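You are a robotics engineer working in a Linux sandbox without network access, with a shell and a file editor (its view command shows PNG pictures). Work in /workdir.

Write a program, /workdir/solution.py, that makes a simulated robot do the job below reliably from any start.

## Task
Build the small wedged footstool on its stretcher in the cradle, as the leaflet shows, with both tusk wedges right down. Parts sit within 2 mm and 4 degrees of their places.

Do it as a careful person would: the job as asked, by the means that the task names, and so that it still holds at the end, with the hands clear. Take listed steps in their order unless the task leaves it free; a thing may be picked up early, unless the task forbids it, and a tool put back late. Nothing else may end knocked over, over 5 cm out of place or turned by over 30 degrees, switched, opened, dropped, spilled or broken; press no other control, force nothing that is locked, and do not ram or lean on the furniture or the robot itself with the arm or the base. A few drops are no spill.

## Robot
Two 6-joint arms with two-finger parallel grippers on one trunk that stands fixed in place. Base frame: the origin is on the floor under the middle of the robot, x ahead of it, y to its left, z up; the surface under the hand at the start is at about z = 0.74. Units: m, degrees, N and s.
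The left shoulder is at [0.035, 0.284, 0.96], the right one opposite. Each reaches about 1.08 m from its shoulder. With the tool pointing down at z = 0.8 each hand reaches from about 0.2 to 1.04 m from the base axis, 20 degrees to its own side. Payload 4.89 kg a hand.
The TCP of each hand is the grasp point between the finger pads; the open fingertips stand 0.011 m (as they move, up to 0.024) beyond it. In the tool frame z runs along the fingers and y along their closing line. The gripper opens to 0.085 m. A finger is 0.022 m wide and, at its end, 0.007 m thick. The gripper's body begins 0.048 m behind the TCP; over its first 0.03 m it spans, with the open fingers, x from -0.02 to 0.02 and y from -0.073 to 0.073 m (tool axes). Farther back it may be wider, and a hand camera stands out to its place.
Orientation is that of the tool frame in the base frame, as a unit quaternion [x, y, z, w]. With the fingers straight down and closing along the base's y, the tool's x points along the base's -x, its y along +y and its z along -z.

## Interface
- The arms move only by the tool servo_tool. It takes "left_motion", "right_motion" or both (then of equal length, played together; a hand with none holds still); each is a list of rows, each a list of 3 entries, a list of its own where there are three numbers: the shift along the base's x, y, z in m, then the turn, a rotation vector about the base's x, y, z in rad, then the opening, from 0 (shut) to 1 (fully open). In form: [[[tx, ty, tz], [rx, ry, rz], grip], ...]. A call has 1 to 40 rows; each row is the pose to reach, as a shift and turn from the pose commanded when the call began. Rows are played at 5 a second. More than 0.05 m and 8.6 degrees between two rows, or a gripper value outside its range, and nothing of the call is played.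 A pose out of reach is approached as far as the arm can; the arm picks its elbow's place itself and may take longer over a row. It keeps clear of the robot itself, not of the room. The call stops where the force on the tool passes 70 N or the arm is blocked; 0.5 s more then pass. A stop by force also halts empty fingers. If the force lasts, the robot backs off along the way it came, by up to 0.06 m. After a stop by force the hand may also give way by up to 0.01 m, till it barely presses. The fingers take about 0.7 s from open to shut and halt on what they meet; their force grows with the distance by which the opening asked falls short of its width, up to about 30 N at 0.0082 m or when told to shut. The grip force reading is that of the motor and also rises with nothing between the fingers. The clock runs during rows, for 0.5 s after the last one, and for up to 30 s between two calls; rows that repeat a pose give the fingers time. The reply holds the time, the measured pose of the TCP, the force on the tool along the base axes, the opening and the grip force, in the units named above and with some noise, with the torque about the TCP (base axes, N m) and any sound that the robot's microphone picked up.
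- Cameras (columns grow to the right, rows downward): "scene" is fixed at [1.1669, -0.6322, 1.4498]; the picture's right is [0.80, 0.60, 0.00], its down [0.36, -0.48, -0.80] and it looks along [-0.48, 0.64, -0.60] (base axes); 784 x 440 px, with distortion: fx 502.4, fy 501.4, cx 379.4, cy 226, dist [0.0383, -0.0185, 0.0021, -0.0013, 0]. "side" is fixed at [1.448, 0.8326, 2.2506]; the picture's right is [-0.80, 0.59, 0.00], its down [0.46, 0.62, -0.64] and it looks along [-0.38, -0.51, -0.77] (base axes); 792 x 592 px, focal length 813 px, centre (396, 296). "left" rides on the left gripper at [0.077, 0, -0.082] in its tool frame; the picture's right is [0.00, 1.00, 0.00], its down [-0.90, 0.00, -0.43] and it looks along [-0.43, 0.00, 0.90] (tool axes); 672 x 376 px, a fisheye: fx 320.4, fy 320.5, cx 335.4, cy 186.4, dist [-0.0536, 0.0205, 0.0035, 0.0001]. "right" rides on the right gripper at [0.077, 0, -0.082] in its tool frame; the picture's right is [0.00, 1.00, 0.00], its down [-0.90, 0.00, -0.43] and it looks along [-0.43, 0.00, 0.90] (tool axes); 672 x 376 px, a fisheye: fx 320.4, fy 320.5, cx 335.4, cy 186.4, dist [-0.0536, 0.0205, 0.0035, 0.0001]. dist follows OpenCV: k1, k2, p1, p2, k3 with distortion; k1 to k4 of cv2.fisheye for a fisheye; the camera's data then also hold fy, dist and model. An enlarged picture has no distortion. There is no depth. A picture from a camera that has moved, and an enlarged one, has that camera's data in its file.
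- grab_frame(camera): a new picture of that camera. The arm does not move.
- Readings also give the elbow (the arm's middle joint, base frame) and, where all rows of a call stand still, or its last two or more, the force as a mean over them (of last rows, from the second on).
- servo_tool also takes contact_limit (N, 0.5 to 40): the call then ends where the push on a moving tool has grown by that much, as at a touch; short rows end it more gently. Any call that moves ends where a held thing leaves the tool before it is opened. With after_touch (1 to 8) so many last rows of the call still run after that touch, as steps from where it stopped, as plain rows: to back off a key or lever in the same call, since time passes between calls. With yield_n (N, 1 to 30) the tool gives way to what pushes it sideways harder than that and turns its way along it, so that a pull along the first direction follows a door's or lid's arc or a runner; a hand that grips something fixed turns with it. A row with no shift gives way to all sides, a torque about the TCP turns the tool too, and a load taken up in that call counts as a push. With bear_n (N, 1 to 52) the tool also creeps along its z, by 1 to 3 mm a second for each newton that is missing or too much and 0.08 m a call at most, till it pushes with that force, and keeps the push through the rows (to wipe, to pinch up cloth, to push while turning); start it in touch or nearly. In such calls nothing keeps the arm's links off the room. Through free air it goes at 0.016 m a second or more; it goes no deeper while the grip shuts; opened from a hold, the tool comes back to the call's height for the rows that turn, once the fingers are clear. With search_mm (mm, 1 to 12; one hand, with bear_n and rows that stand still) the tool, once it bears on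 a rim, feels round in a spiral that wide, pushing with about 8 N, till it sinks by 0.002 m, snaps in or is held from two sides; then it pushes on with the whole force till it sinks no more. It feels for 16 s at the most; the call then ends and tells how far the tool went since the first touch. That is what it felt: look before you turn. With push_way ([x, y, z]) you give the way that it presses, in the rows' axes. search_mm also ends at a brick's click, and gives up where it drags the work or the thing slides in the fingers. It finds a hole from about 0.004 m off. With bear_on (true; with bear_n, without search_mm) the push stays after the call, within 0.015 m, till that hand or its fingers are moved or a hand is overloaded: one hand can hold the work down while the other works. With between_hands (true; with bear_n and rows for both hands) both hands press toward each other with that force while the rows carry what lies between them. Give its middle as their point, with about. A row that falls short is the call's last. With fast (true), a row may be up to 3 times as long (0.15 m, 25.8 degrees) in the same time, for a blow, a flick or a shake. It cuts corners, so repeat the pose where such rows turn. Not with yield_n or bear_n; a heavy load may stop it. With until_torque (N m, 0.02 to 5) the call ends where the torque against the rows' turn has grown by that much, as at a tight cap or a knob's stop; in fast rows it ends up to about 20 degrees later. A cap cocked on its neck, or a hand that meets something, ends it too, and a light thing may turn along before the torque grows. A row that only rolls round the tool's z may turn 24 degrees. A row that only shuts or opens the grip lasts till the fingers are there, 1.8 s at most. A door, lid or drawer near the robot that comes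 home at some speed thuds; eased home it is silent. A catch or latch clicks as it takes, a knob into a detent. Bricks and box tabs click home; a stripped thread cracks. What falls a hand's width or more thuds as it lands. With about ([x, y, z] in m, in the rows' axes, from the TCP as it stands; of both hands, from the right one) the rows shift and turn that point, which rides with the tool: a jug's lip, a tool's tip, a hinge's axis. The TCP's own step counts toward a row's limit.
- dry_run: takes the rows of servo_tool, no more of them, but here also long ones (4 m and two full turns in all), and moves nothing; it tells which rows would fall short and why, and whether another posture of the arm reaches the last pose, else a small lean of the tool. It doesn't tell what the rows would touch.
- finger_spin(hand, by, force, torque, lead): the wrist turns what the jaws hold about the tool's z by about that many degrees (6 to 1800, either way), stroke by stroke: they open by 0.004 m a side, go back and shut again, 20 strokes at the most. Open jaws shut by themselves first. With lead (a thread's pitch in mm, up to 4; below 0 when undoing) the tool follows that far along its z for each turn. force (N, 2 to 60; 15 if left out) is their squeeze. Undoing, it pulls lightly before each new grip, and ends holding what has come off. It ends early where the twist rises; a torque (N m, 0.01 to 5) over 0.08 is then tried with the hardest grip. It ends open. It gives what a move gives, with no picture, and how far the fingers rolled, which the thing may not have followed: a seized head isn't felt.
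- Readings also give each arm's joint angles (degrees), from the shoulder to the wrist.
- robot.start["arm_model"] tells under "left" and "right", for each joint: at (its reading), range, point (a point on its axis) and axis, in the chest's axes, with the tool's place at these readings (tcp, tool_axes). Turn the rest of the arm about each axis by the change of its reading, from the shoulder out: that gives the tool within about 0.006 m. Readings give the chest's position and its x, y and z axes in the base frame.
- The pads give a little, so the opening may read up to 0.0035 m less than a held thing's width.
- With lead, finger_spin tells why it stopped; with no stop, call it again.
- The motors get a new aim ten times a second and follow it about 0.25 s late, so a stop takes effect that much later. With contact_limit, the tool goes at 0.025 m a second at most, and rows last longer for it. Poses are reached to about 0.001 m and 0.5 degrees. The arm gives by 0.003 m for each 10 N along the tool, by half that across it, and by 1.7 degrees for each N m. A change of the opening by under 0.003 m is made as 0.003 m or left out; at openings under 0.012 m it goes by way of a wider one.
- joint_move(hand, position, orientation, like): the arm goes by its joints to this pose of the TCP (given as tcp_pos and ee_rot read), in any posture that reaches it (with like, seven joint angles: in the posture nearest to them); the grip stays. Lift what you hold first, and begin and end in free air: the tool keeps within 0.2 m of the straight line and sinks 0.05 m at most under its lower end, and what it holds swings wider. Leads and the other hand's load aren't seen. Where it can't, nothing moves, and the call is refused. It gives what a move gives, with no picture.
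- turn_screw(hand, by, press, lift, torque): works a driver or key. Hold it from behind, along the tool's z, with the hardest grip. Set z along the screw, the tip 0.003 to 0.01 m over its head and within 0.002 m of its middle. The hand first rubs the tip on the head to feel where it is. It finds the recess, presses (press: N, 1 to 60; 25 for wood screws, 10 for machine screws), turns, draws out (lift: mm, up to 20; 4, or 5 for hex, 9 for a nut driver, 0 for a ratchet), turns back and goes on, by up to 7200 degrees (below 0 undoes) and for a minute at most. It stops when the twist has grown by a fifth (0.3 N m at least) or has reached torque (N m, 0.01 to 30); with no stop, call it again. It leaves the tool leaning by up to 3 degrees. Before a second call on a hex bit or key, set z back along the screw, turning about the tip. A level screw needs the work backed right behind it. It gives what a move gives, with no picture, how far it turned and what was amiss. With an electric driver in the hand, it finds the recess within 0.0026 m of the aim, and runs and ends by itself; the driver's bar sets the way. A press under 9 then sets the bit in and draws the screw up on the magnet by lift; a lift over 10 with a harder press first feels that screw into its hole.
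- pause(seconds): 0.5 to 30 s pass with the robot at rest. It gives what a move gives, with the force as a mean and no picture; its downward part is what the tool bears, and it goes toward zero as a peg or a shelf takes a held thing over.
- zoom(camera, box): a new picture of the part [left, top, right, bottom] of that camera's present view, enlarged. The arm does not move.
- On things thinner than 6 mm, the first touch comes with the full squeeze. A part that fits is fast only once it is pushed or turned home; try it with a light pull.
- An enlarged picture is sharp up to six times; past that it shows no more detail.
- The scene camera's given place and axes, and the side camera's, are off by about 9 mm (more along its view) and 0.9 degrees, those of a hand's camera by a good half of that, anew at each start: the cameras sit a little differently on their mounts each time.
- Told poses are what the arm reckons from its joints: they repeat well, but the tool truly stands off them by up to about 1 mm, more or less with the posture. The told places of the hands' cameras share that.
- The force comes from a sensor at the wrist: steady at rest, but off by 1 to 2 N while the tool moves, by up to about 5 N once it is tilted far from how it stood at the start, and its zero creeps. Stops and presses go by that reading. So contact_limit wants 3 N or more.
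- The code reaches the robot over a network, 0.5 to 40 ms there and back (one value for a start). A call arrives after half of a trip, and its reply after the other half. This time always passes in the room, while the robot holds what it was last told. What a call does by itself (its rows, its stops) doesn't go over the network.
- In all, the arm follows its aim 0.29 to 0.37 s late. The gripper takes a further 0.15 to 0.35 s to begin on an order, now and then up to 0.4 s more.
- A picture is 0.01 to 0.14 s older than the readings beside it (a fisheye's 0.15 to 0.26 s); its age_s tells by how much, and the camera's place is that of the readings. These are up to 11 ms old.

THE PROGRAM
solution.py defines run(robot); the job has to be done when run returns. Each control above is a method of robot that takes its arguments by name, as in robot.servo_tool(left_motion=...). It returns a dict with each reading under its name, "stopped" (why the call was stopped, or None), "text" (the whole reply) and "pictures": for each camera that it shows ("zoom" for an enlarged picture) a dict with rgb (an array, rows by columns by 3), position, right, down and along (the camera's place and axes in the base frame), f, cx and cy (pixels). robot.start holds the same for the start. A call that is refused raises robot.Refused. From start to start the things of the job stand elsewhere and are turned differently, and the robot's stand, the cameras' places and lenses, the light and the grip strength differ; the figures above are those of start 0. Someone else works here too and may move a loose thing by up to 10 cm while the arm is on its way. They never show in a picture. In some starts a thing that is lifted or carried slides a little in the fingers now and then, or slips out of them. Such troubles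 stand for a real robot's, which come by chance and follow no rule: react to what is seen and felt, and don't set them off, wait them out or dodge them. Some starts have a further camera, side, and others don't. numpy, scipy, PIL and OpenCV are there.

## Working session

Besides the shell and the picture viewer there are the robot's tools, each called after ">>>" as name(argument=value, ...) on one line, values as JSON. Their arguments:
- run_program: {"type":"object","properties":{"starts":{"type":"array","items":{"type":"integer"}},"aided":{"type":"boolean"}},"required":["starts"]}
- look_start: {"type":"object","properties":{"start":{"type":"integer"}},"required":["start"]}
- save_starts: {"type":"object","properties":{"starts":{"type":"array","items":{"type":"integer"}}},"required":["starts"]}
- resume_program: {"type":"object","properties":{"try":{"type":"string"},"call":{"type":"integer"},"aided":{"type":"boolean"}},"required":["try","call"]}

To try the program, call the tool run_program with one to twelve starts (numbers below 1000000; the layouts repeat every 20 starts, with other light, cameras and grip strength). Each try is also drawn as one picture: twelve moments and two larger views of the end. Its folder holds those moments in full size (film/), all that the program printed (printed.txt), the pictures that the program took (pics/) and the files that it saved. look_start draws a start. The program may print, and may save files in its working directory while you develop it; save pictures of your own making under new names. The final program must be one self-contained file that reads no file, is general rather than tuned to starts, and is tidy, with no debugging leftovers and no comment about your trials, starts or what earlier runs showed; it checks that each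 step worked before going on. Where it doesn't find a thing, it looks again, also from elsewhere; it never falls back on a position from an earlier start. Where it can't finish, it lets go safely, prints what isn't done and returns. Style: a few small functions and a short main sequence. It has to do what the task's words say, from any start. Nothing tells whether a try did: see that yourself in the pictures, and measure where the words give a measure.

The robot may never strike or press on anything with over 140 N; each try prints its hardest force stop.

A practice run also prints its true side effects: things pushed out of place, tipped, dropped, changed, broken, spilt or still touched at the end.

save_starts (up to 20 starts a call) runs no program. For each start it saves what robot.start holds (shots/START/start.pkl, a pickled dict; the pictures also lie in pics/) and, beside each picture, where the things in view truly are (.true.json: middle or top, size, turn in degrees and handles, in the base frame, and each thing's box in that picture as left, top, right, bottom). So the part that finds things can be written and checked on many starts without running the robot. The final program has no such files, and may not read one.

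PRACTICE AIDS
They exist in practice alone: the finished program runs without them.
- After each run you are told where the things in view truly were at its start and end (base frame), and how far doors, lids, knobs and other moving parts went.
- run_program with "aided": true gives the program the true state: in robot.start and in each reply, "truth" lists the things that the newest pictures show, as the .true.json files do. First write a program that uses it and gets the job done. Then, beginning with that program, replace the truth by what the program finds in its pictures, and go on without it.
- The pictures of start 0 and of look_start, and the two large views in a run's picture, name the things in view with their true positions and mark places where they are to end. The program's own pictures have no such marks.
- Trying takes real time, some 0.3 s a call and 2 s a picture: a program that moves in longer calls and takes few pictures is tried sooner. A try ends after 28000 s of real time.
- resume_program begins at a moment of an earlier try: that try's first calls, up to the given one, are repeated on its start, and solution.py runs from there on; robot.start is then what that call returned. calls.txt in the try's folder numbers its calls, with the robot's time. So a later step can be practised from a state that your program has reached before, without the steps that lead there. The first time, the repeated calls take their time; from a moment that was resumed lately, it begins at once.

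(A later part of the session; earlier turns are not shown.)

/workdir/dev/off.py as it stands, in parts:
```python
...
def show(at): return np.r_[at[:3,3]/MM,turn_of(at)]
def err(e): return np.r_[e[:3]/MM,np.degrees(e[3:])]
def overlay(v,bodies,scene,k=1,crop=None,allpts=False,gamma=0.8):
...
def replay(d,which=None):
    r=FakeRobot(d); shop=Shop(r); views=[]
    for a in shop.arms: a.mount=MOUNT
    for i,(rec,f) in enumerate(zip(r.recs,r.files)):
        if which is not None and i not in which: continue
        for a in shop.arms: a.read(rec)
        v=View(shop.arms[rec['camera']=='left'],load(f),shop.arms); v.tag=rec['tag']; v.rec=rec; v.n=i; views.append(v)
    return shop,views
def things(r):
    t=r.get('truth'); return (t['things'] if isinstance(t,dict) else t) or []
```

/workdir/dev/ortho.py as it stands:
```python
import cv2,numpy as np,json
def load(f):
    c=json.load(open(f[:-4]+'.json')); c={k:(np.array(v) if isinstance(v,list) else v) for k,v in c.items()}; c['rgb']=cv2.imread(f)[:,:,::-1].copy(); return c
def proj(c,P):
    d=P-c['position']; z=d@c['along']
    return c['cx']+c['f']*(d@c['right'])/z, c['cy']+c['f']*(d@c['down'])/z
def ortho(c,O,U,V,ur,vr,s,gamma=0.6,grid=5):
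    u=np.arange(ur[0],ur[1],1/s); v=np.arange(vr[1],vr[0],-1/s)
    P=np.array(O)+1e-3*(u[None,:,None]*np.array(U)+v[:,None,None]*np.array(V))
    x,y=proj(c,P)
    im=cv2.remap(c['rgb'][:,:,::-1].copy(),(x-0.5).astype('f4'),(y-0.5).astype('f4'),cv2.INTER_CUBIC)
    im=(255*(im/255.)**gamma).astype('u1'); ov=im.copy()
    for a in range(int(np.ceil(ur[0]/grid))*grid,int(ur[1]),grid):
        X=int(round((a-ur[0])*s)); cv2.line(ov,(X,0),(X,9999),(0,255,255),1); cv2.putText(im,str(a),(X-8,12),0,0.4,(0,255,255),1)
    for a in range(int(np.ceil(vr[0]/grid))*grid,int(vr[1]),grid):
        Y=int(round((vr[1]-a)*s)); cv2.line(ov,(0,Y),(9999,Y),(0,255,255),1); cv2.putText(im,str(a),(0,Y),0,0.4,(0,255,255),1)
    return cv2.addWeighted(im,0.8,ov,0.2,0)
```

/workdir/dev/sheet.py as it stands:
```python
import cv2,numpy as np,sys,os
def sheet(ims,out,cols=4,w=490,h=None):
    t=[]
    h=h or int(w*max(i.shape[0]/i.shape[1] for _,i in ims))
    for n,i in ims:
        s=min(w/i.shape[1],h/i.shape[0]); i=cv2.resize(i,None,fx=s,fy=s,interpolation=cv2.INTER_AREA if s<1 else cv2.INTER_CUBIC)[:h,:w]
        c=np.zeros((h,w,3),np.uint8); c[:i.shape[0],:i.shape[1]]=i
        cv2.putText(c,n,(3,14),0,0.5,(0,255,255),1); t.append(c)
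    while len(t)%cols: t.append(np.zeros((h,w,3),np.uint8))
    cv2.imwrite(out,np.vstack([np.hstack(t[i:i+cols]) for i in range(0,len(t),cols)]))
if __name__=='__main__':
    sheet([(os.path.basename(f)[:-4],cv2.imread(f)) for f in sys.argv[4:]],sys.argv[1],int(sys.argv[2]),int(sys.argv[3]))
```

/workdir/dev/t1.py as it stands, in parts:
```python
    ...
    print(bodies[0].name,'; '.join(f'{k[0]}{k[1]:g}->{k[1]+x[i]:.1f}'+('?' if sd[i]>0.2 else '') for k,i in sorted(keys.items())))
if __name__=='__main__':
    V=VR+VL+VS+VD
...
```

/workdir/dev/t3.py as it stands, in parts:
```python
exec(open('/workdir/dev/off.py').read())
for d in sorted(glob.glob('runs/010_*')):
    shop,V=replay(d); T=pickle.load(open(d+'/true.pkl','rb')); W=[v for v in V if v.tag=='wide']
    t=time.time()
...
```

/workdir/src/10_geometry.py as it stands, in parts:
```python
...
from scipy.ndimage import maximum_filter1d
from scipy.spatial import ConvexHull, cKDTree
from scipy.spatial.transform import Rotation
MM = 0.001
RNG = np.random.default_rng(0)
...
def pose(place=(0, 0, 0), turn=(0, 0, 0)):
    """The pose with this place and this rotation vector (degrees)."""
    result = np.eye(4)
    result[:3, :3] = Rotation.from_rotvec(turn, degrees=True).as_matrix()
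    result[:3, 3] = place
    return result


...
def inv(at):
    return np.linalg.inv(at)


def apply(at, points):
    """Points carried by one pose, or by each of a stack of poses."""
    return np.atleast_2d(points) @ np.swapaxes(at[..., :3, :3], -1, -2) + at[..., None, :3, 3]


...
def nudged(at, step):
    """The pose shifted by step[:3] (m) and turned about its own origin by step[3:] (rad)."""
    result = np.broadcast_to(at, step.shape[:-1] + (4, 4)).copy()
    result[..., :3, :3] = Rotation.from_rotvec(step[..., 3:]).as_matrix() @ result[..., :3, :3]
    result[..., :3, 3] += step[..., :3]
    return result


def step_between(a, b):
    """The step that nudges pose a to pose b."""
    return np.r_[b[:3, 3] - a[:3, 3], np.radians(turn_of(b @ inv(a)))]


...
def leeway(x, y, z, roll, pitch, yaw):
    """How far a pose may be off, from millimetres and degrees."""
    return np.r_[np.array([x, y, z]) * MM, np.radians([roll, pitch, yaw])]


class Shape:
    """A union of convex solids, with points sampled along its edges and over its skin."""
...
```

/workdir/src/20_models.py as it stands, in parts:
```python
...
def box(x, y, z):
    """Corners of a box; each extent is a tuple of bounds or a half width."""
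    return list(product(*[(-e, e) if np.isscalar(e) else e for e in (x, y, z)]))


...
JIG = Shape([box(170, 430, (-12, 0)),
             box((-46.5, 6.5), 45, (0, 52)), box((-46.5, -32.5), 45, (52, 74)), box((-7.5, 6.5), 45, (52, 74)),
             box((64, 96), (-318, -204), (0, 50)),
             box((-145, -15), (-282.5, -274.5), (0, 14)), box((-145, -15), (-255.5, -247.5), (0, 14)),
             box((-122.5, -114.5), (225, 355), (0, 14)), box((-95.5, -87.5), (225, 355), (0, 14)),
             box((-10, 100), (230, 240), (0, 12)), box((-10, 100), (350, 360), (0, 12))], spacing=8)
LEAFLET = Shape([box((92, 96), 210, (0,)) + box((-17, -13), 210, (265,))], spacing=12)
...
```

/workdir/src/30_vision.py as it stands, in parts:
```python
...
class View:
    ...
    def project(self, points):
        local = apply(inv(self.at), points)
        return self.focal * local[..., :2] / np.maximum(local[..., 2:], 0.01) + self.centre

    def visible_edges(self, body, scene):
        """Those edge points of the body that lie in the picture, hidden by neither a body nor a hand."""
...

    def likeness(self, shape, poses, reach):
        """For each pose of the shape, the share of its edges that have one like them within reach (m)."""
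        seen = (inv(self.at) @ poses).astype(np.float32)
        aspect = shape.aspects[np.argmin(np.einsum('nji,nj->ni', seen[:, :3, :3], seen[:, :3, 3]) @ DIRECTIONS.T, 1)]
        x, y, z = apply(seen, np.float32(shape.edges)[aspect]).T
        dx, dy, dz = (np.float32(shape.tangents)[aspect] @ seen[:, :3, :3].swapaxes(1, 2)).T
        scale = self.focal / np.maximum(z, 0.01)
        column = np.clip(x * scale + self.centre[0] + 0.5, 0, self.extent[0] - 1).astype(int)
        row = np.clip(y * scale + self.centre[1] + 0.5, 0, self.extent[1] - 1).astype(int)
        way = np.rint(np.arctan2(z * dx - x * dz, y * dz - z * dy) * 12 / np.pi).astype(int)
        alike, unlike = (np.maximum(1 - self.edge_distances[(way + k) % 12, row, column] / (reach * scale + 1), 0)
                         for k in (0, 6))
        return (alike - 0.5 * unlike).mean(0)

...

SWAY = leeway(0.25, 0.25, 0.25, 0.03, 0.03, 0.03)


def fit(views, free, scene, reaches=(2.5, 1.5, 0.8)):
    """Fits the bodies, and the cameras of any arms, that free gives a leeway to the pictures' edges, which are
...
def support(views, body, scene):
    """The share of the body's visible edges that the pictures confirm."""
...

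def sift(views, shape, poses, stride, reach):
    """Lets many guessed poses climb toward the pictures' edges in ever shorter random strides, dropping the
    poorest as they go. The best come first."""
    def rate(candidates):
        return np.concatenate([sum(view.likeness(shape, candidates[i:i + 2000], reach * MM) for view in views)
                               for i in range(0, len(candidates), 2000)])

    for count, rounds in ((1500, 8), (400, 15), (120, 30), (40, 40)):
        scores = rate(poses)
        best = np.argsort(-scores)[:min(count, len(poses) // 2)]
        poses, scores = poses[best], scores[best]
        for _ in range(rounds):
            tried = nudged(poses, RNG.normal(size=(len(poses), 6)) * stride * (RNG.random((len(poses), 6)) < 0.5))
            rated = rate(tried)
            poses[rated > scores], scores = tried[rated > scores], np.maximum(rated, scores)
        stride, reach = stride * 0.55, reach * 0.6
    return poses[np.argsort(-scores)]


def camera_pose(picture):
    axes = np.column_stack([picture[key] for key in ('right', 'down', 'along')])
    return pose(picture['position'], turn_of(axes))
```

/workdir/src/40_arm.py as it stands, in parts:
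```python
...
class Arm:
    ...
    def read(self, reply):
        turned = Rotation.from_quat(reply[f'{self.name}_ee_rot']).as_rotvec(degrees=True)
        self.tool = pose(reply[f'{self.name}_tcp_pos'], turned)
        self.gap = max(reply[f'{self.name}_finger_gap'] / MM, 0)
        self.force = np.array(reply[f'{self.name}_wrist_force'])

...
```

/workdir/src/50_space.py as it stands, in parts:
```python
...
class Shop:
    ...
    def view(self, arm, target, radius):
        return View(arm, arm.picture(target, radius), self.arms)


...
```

View /tmp/s.png

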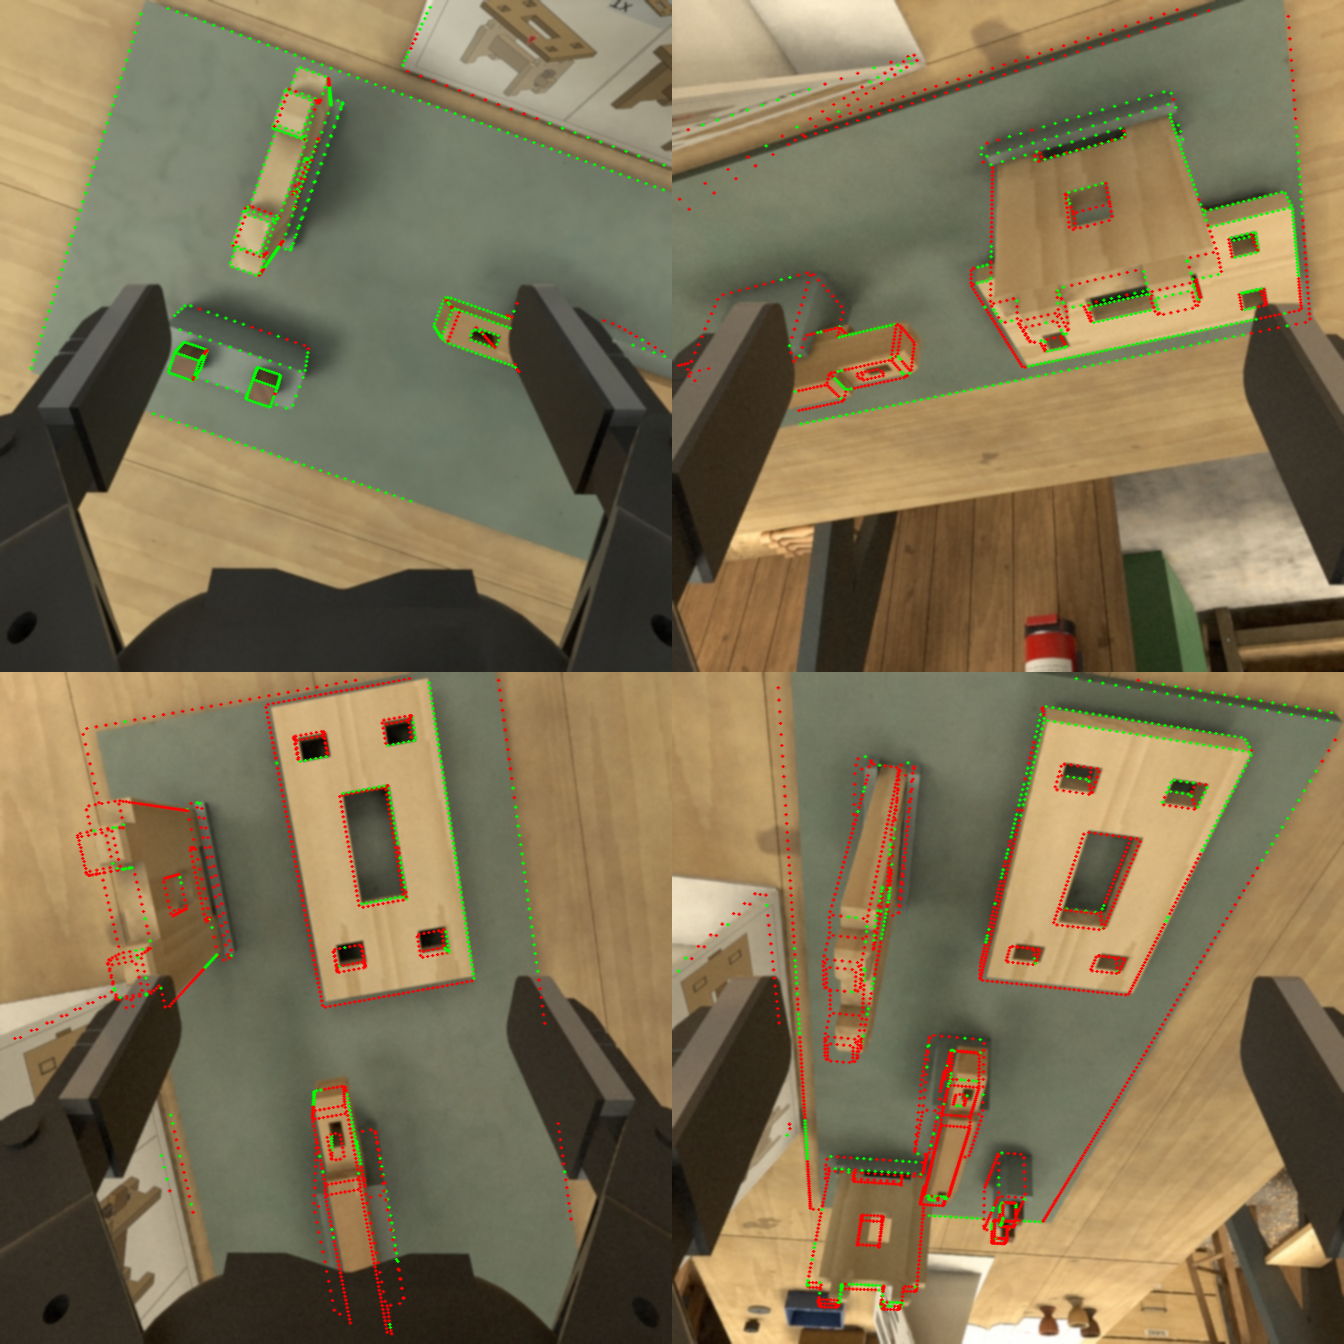

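```bash
cd /workdir && python - <<'E'
s=open('src/30_vision.py').read()
s=s.replace('''    def likeness(self, shape, poses, reach):
        """For each pose of the shape, the share of its edges that have one like them within reach (m)."""
        seen = (inv(self.at) @ poses).astype(np.float32)
''','''    def likeness(self, shape, seen, reach):
        """For each pose in the camera's frame, the share of the shape's edges with one like them within reach."""
        seen = np.float32(seen)
''').replace("(reach * scale + 1)","(reach * MM * scale + 1)")
a=s.index("def sift("); b=s.index("def camera_pose")
s=s[:a]+'''def scattered(at, spread, count):
    return nudged(at, RNG.normal(size=(count, 6)) * spread)


def sift(rate, poses, stride, reach):
    """Lets many guessed poses climb toward a higher rating in ever shorter random strides, dropping the poorest
    as they go. The best come first."""
    for count, rounds in ((1500, 8), (400, 15), (120, 25), (40, 30)):
        scores = np.concatenate([rate(poses[i:i + 2000], reach) for i in range(0, len(poses), 2000)])
        best = np.argsort(-scores)[:min(count, len(poses) // 3)]
        poses, scores = poses[best], scores[best]
        for _ in range(rounds):
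            tried = scattered(poses, stride * (RNG.random((len(poses), 6)) < 0.5), len(poses))
            rated = rate(tried, reach)
            poses[rated > scores], scores = tried[rated > scores], np.maximum(rated, scores)
        stride, reach = stride * 0.55, reach * 0.6
    return poses[np.argsort(-scores)]


def rating(views, shape):
    """Rates poses of the shape by all the pictures."""
    return lambda poses, reach: sum(view.likeness(shape, inv(view.at) @ poses, reach) for view in views)


def calibrate(views, jig):
    """Finds how each camera sits on its mount, from its pictures of the jig from several sides."""
    play = {view.arm: MOUNT_PLAY for view in views}
    for arm in play:
        def rate(errors, reach):
            return sum(view.likeness(JIG, inv(view.told @ errors) @ jig.at, reach) for view in views if view.arm is arm)
        best = sift(rate, scattered(np.eye(4), MOUNT_PLAY * 1.5, 1000), MOUNT_PLAY / 2, 16)[0]
        arm.mount_error = step_between(np.eye(4), best)
    fit(views, {jig: leeway(10, 10, 10, 0.02, 0.02, 2), **play}, [], (10, 7, 5, 3, 2))


'''+s[b:]
s=s.replace("SWAY = leeway(0.25, 0.25, 0.25, 0.03, 0.03, 0.03)\n","SWAY = leeway(0.25, 0.25, 0.25, 0.03, 0.03, 0.03)\nMOUNT_PLAY = leeway(5, 5, 5, 0.6, 0.6, 0.6)\n")
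open('src/30_vision.py','w').write(s)
E
cat > dev/t4.py <<'E'
exec(open('/workdir/dev/off.py').read())
def calib(d,extra=0,verbose=True):
    shop,V=replay(d); T=pickle.load(open(d+'/true.pkl','rb')); W=[v for v in V if v.tag=='wide']
    for a in shop.arms:
        E=scattered(np.eye(4),MOUNT_PLAY*extra,1)[0]
        for v in V:
            if v.arm is a: v.told=v.told@E
    t=time.time()
    P=nudged(pose([0.8,0,0.752]),RNG.uniform(-1,1,(30000,6))*leeway(250,300,15,0,0,180))
    shop.jig.at=sift(rating(W,JIG),P,leeway(15,15,6,0,0,2.5),25)[0]
    e0=show(inv(T[0])@shop.jig.at)
    calibrate([v for v in V if v.tag!='stool'],shop.jig); cams={a:MOUNT_PLAY for a in shop.arms}
    e1=show(inv(T[0])@shop.jig.at)
    for b,at in zip(shop.things[1:],T[1:]): b.at=shop.jig.at@inv(T[0])@at
    S=[v for v in V if v.tag!='wide']; B=[b for b in shop.things if b is not shop.leaflet]
    fit(S,{**{b:leeway(1,1,1,.05,.05,.5) for b in B},**cams},shop.things,(2,1.2,.8))
    if verbose: print(d[-7:],e0[[0,1,2,5]].round(),e1[:3],np.array([support(S,b,shop.things) for b in shop.things]),err(shop.arms[0].mount_error).round(1),err(shop.arms[1].mount_error).round(1),round(time.time()-t,1))
    return shop,V,T
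if __name__=='__main__':
    for k in range(3): calib('runs/010_start28')
    for d in sorted(glob.glob('runs/010_*')): calib(d,0.8)
E
python dev/t4.py
```

```text
start28 [-5.  0. 10. -0.] [ 0.58  0.04 -0.13] [0.69 0.22 0.75 0.69 0.7  0.87 0.77 0.78] [-0.4  3.2  4.6  0.1 -0.2 -0.2] [-1.4 -0.7 -0.8  0.4 -0.3 -0. ] 5.0
start28 [-6.  0.  9. -0.] [ 0.58  0.04 -0.11] [0.69 0.22 0.75 0.69 0.7  0.87 0.77 0.78] [-0.4  3.2  4.6  0.1 -0.2 -0.2] [-1.4 -0.7 -0.8  0.4 -0.3 -0. ] 4.9
start28 [-4. -0.  9. -0.] [ 0.58  0.04 -0.18] [0.69 0.22 0.75 0.69 0.7  0.87 0.77 0.79] [-0.4  3.2  4.6  0.1 -0.2 -0.2] [-1.4 -0.7 -0.8  0.4 -0.3 -0. ] 4.9
start21 [-16.   9.  -1.   1.] [-13.63   7.33  -3.99] [0.22 0.2  0.19 0.24 0.19 0.21 0.22 0.17] [-4.1 -5.4 -3.7 -0.3 -0.2  0.2] [-7.1 -9.   2.5  0.7 -0.  -0.9] 5.0
start22 [-5. -3. -7.  1.] [ 0.35 -0.21 -0.79] [0.69 0.27 0.77 0.69 0.72 0.88 0.78 0.79] [ 7.8  4.8 -7.3 -0.1 -0.6  0.3] [-0.4  9.   4.4 -0.  -0.1 -0. ] 4.6
start23 [-9.  5.  1. -0.] [ 0.31  0.18 -0.62] [0.73 0.24 0.76 0.73 0.72 0.89 0.82 0.83] [-1.9  0.9 -3.8 -0.2 -0.3 -0.8] [ 1.4  5.7 -5.9 -0.1  0.9 -0.6] 4.6
start24 [-16.   3.  -2.   0.] [-15.03   1.71  10.04] [0.29 0.23 0.15 0.27 0.2  0.18 0.26 0.29] [ -0.4  -4.7 -13.1  -0.9  -0.7  -0. ] [ -5.6   2.9 -14.9   0.1   0.9  -0.4] 4.5
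start25 [  7.  21. -26.   0.] [  5.28  17.99 -24.32] [0.24 0.17 0.22 0.13 0.14 0.2  0.27 0.28] [-14.6  11.5   6.8   1.4   1.8   1.2] [-8.6  5.9 10.4  0.8 -1.1 -0.5] 4.8
start26 [-5. 11.  6.  1.] [0.09 6.28 2.37] [0.42 0.26 0.33 0.3  0.34 0.44 0.51 0.46] [ 5.1 -1.3 -4.1  0.1 -1.   0.1] [-4.9  3.7 -5.6 -0.   1.1 -0.5] 5.1
start27 [-0.  0. -1. -0.] [0.71 0.02 0.02] [0.65 0.28 0.72 0.67 0.77 0.9  0.8  0.79] [ 0.1 -0.  -1.8 -0.3 -0.2 -0.3] [ 6.3 -1.7 -2.2 -0.4 -0.6  0. ] 5.0
start28 [ 1.  4.  7. -0.] [ 0.59  0.04 -0.13] [0.69 0.22 0.75 0.69 0.7  0.87 0.77 0.79] [-6.5 -4.3  7.5  0.2  0.2 -0.2] [ 0.4 -4.5 -5.1 -0.4 -0.   0.1] 4.9
start29 [ 7.  5.  3. -0.] [0.89 0.88 0.63] [0.62 0.31 0.71 0.61 0.66 0.82 0.73 0.73] [-0.7 -7.5 -6.8 -0.5 -0.1  0.9] [-3.1  2.9  1.1  1.  -0.6  0. ] 5.3
start30 [ 4.  5.  3. -1.] [ 0.14 -0.16  0.01] [0.73 0.24 0.75 0.75 0.74 0.89 0.84 0.83] [-2.9 -2.5  4.6  0.8 -0.2 -0.5] [ 0.2  1.1 -4.   0.7 -0.1 -0.8] 5.1
start41 [-12.  -4.   2.  -1.] [-10.78  -5.41  -3.9 ] [0.38 0.25 0.37 0.3  0.36 0.48 0.45 0.45] [  6.3 -15.9 -10.2  -0.4  -0.6   1.2] [ 3.2 -0.3  2.2  0.2  0.  -0.3] 4.9
start44 [ 2.  1. -0. -1.] [ 0.05  0.68 -0.74] [0.65 0.18 0.78 0.7  0.71 0.88 0.79 0.78] [-5.6  6.6 -1.4  0.5  0.4 -0.6] [-6.5 -5.   5.7  0.7  0.5 -0.2] 4.7
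```

```bash
cd /workdir && python - <<'E'
s=open('src/30_vision.py').read()
a=s.index("def calibrate("); b=s.index("def camera_pose")
s=s[:a]+'''def calibrate(views, jig):
    """Finds how the cameras sit on their mounts: the jig is sought in each picture alone, then all are reconciled."""
    play = {jig: leeway(15, 15, 15, 0.02, 0.02, 1.5), **{view.arm: MOUNT_PLAY for view in views}}
    marks = []
    for view in views:
        alone = sift(rating([view], JIG), scattered(jig.at, play[jig], 1000), leeway(4, 4, 4, 0.4, 0.4, 0.5), 16)[0]
        points = JIG.edges[view.visible_edges(jig, [])][::10]
        marks.append((view, points, view.project(apply(alone, points))))

    def misses(steps, guess=jig.at):
        for item, step in zip(play, steps.reshape(-1, 6)):
            if item is jig:
                jig.at = nudged(guess, step * play[jig])
            else:
                item.mount_error = step * MOUNT_PLAY
        return np.concatenate([steps] + [(view.project(apply(jig.at, points)) - pixels).ravel() / 3
                                         for view, points, pixels in marks])

    misses(least_squares(misses, np.zeros(6 * len(play)), loss='soft_l1').x)
    fit(views, play, [], (6, 4, 3, 2))


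'''+s[b:]
open('src/30_vision.py','w').write(s)
g=open('src/10_geometry.py').read()
g=g.replace("from scipy.spatial import","from scipy.optimize import least_squares\nfrom scipy.spatial import",1)
open('src/10_geometry.py','w').write(g)
E
sed -i "s/for k in range(3): calib('runs\/010_start28')/pass/; s/calib(d,0.8)/calib(d,0.8); calib(d,0.8)/" dev/t4.py; python dev/t4.py | cut -c1-100
```

```text
start21 [-6. 11. -2. -0.] [ 0.44  0.47 -0.75] [0.66 0.23 0.74 0.69 0.67 0.86 0.81 0.81] [-15.4  -0.9
start21 [6. 3. 5. 0.] [ 0.38  0.43 -0.91] [0.66 0.23 0.74 0.69 0.67 0.86 0.81 0.81] [-2.3 -5.9 -2.3 
start22 [-0.  3. 15. -0.] [ 0.36 -0.21 -0.68] [0.69 0.27 0.77 0.69 0.72 0.89 0.78 0.79] [ 2.7 -1.5 -
start22 [-0.  2. -5. -0.] [ 0.34 -0.2  -0.63] [0.69 0.28 0.77 0.69 0.72 0.89 0.78 0.79] [  2.    0.8
start23 [-7. -1.  8. -1.] [ 0.29  0.27 -0.49] [0.73 0.24 0.76 0.73 0.72 0.89 0.82 0.83] [ 1.1 -1.5 -
start23 [-6.  8.  7. -0.] [ 0.36  0.15 -0.46] [0.73 0.24 0.76 0.73 0.72 0.89 0.82 0.83] [  1.2  -3.4
start24 [-13.  -4.  -3.   1.] [-0.89  0.79  1.2 ] [0.68 0.23 0.76 0.71 0.74 0.87 0.83 0.81] [-3.9  8
start24 [-7. -4. 13. -0.] [-0.88  0.79  1.11] [0.68 0.23 0.76 0.71 0.74 0.87 0.83 0.81] [-7.7  7.2  
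start25 [ -6.   4. -18.   0.] [ 0.29 -1.04 -0.8 ] [0.67 0.28 0.75 0.71 0.68 0.86 0.82 0.81] [ 1.4  1
start25 [-7. -3.  0. -1.] [ 0.32 -0.99 -0.67] [0.67 0.28 0.75 0.71 0.68 0.86 0.82 0.81] [ -4.3   5. 
start26 [-7.  5. -5. -0.] [-1.13  0.85 -0.31] [0.68 0.21 0.68 0.7  0.69 0.87 0.78 0.78] [-0.3  0.7 -
start26 [-0.  1.  6.  0.] [-1.04  0.78 -0.19] [0.68 0.21 0.69 0.7  0.69 0.87 0.78 0.78] [ 4.4 -8.1 -
start27 [13.  8. -3. -1.] [0.73 0.02 0.13] [0.65 0.28 0.72 0.67 0.77 0.9  0.8  0.79] [ 6.  -2.6 -0.9
start27 [-3. -3.  3. -0.] [0.73 0.   0.17] [0.65 0.28 0.72 0.67 0.77 0.9  0.8  0.79] [-4.5  3.2  4.3
start28 [-1. -6. -7. -0.] [ 0.56  0.07 -0.16] [0.69 0.22 0.75 0.69 0.7  0.87 0.77 0.78] [ 3.3  6.2 -
start28 [ 4. -2.  9. -0.] [ 0.6   0.03 -0.51] [0.69 0.21 0.75 0.69 0.7  0.88 0.77 0.78] [ 5.2 -2.2  
start29 [-13.  -4.   4.  -1.] [0.31 0.27 0.39] [0.69 0.28 0.76 0.71 0.73 0.9  0.85 0.84] [-2.   1.8 
start29 [-4. -2.  4.  1.] [0.23 0.33 0.45] [0.69 0.27 0.76 0.71 0.73 0.9  0.85 0.84] [ 4.8 -0.6 -4. 
start30 [-12.   4.  -6.  -0.] [ 0.26 -0.38 -0.67] [0.72 0.22 0.74 0.73 0.73 0.89 0.82 0.82] [-6.9 -3
start30 [-13.   9.  -1.  -0.] [ 0.14 -0.18 -0.19] [0.73 0.23 0.75 0.75 0.74 0.89 0.83 0.83] [-2.  -4
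start41 [-15.   1.  -9.   1.] [ 0.08  0.33 -0.25] [0.7  0.2  0.76 0.72 0.73 0.9  0.84 0.86] [ 3.4 -1
start41 [-3.  1.  8.  0.] [ 0.11  0.32 -0.38] [0.7  0.21 0.76 0.72 0.73 0.9  0.85 0.86] [ 2.7 -4.9 -
start44 [-5. -0. -0. -0.] [ 0.    0.68 -0.26] [0.65 0.2  0.78 0.7  0.71 0.88 0.79 0.79] [-3.6  3.7  
start44 [-3. -1. -3. -1.] [ 0.02  0.68 -0.5 ] [0.65 0.19 0.78 0.7  0.71 0.88 0.79 0.78] [-4.3  0.1 -
```

```bash
cd /workdir && cat > /tmp/a.py <<'E'
__name__='x'
exec(open('/workdir/dev/t4.py').read())
for d in ['runs/010_start28','runs/010_start24','runs/010_start22','runs/010_start41']:
    shop,V,T=calib(d,0,False); L=shop.leaflet
    L.at=sift(rating(V,LEAFLET),scattered(T[1],leeway(80,80,0,0,0,15),10000),leeway(10,10,0,0,0,2),20)[0]
    a=show(inv(T[1])@L.at)
    fit(V,{L:leeway(5,5,3,.01,2,1)},shop.things,(8,5,3,2)); print(a,show(inv(T[1])@L.at),support(V,L,shop.things))
    print((apply(inv(T[1])@L.at,LEAFLET.corners[[2,6]])/MM).ravel())
ims=[overlay(V[i],[L],shop.things) for i in (0,2)]
cv2.imwrite('/tmp/s.png',np.hstack(ims)[:450])
E
python /tmp/a.py
```

```text
[ 0.11 -2.03  0.    0.    0.    0.24] [ 1.25 -2.84  1.85 -0.   -2.18  0.06] 0.5809860316210155
[  97.4  -212.74    5.52  -21.61 -212.84  266.18]
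[ 0.15 -1.28  0.    0.    0.    0.07] [-0.31  0.23 -3.2  -0.   -0.51  0.11] 0.5180054719053055
[  96.09 -209.59   -2.34  -15.26 -209.8   261.68]
[ 2.37 -1.66  0.    0.    0.   -0.21] [ 2.34 -2.31 -0.17  0.   -0.75 -0.61] 0.39582618377272955
[  96.1  -213.31    1.06  -16.33 -212.15  264.62]
[-0.45 -5.8   0.    0.    0.   -0.28] [ 0.46 -6.02  3.51  0.   -1.26 -0.01] 0.5750399084393502
[  96.41 -216.03    5.6   -18.37 -216.03  268.15]
```

View /tmp/s.png

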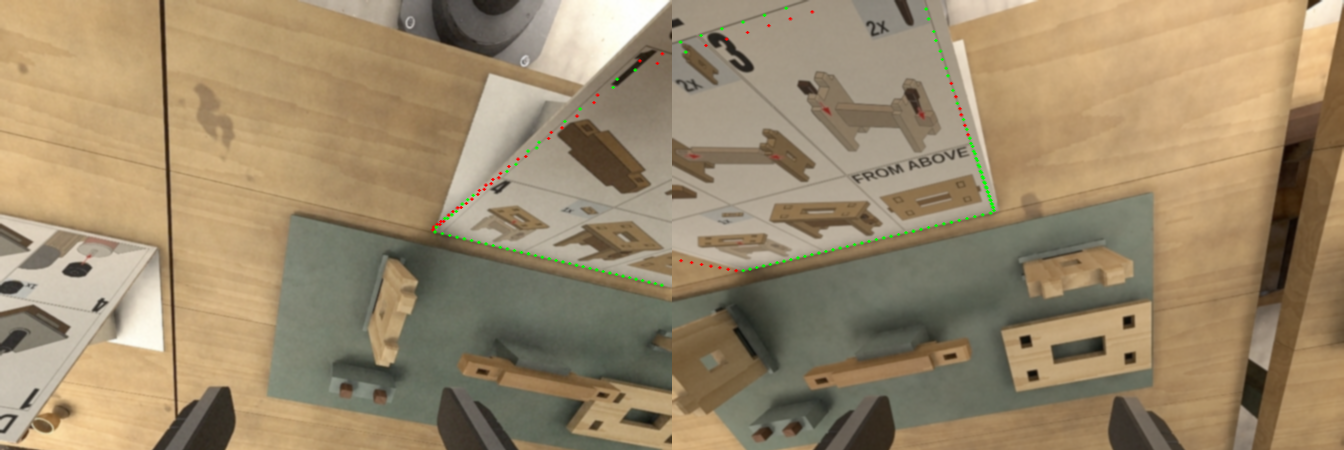

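```bash
cd /workdir && cat > /tmp/a.py <<'E'
__name__='x'
exec(open('/workdir/dev/t4.py').read())
D=[calib(d,0,False) for d in ['runs/010_start28','runs/010_start24','runs/010_start41']]
for top in (-15,-10,-5,-2,0,2,5,10):
    sh=Shape([box((93, 96), 210, (0,)) + box((top-3, top), 210, (265,))], spacing=12); r=[]
    for shop,V,T in D:
        L=shop.leaflet; L.shape=sh; L.at=T[1].copy(); fit(V,{L:leeway(2,2,1,.01,.01,.1)},shop.things,(3,2,1)); r.append(support(V,L,shop.things))
    print(top,np.array(r))
L.shape=Shape([box((93, 96), 210, (0,)) + box((-3, 0), 210, (265,)),box(96,210,(0,2))], spacing=12); L.at=T[1]
ims=[overlay(V[i],[L],shop.things) for i in (0,2)]
cv2.imwrite('/tmp/s.png',np.hstack(ims)[:350])
E
python /tmp/a.py
```

```text
-15 [0.47 0.52 0.46]
-10 [0.46 0.51 0.44]
-5 [0.45 0.5  0.42]
-2 [0.44 0.48 0.42]
0 [0.44 0.48 0.42]
2 [0.45 0.48 0.42]
5 [0.44 0.48 0.4 ]
10 [0.43 0.47 0.39]
```

View /tmp/s.png

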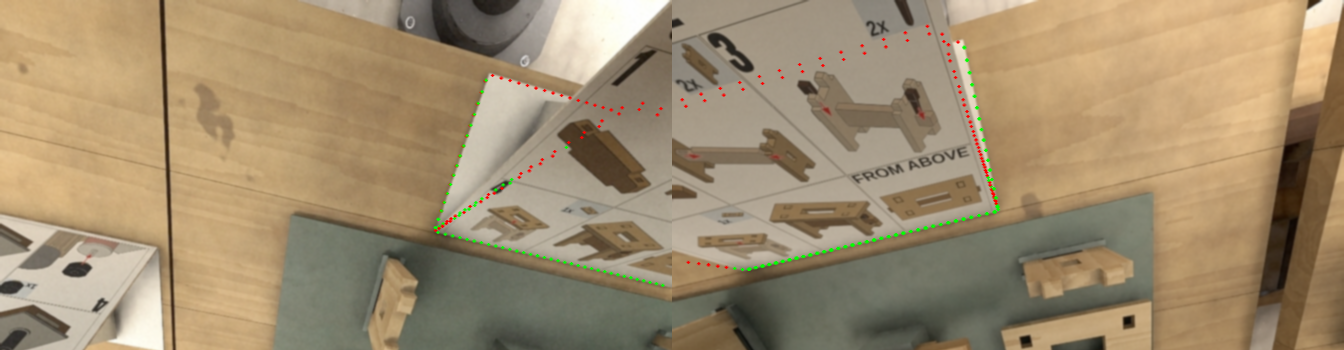

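```bash
cd /workdir && sed -i 's/(-15,-10,-5,-2,0,2,5,10)/(-20,-23,-26,-28,-30,-33,-36,-40,-45)/; /^L.shape/,$d' /tmp/a.py && python /tmp/a.py
```

```text
-20 [0.48 0.53 0.49]
-23 [0.49 0.53 0.5 ]
-26 [0.5  0.53 0.5 ]
-28 [0.5  0.54 0.51]
-30 [0.5  0.54 0.52]
-33 [0.53 0.54 0.55]
-36 [0.54 0.56 0.53]
-40 [0.57 0.58 0.53]
-45 [0.6  0.62 0.54]
```

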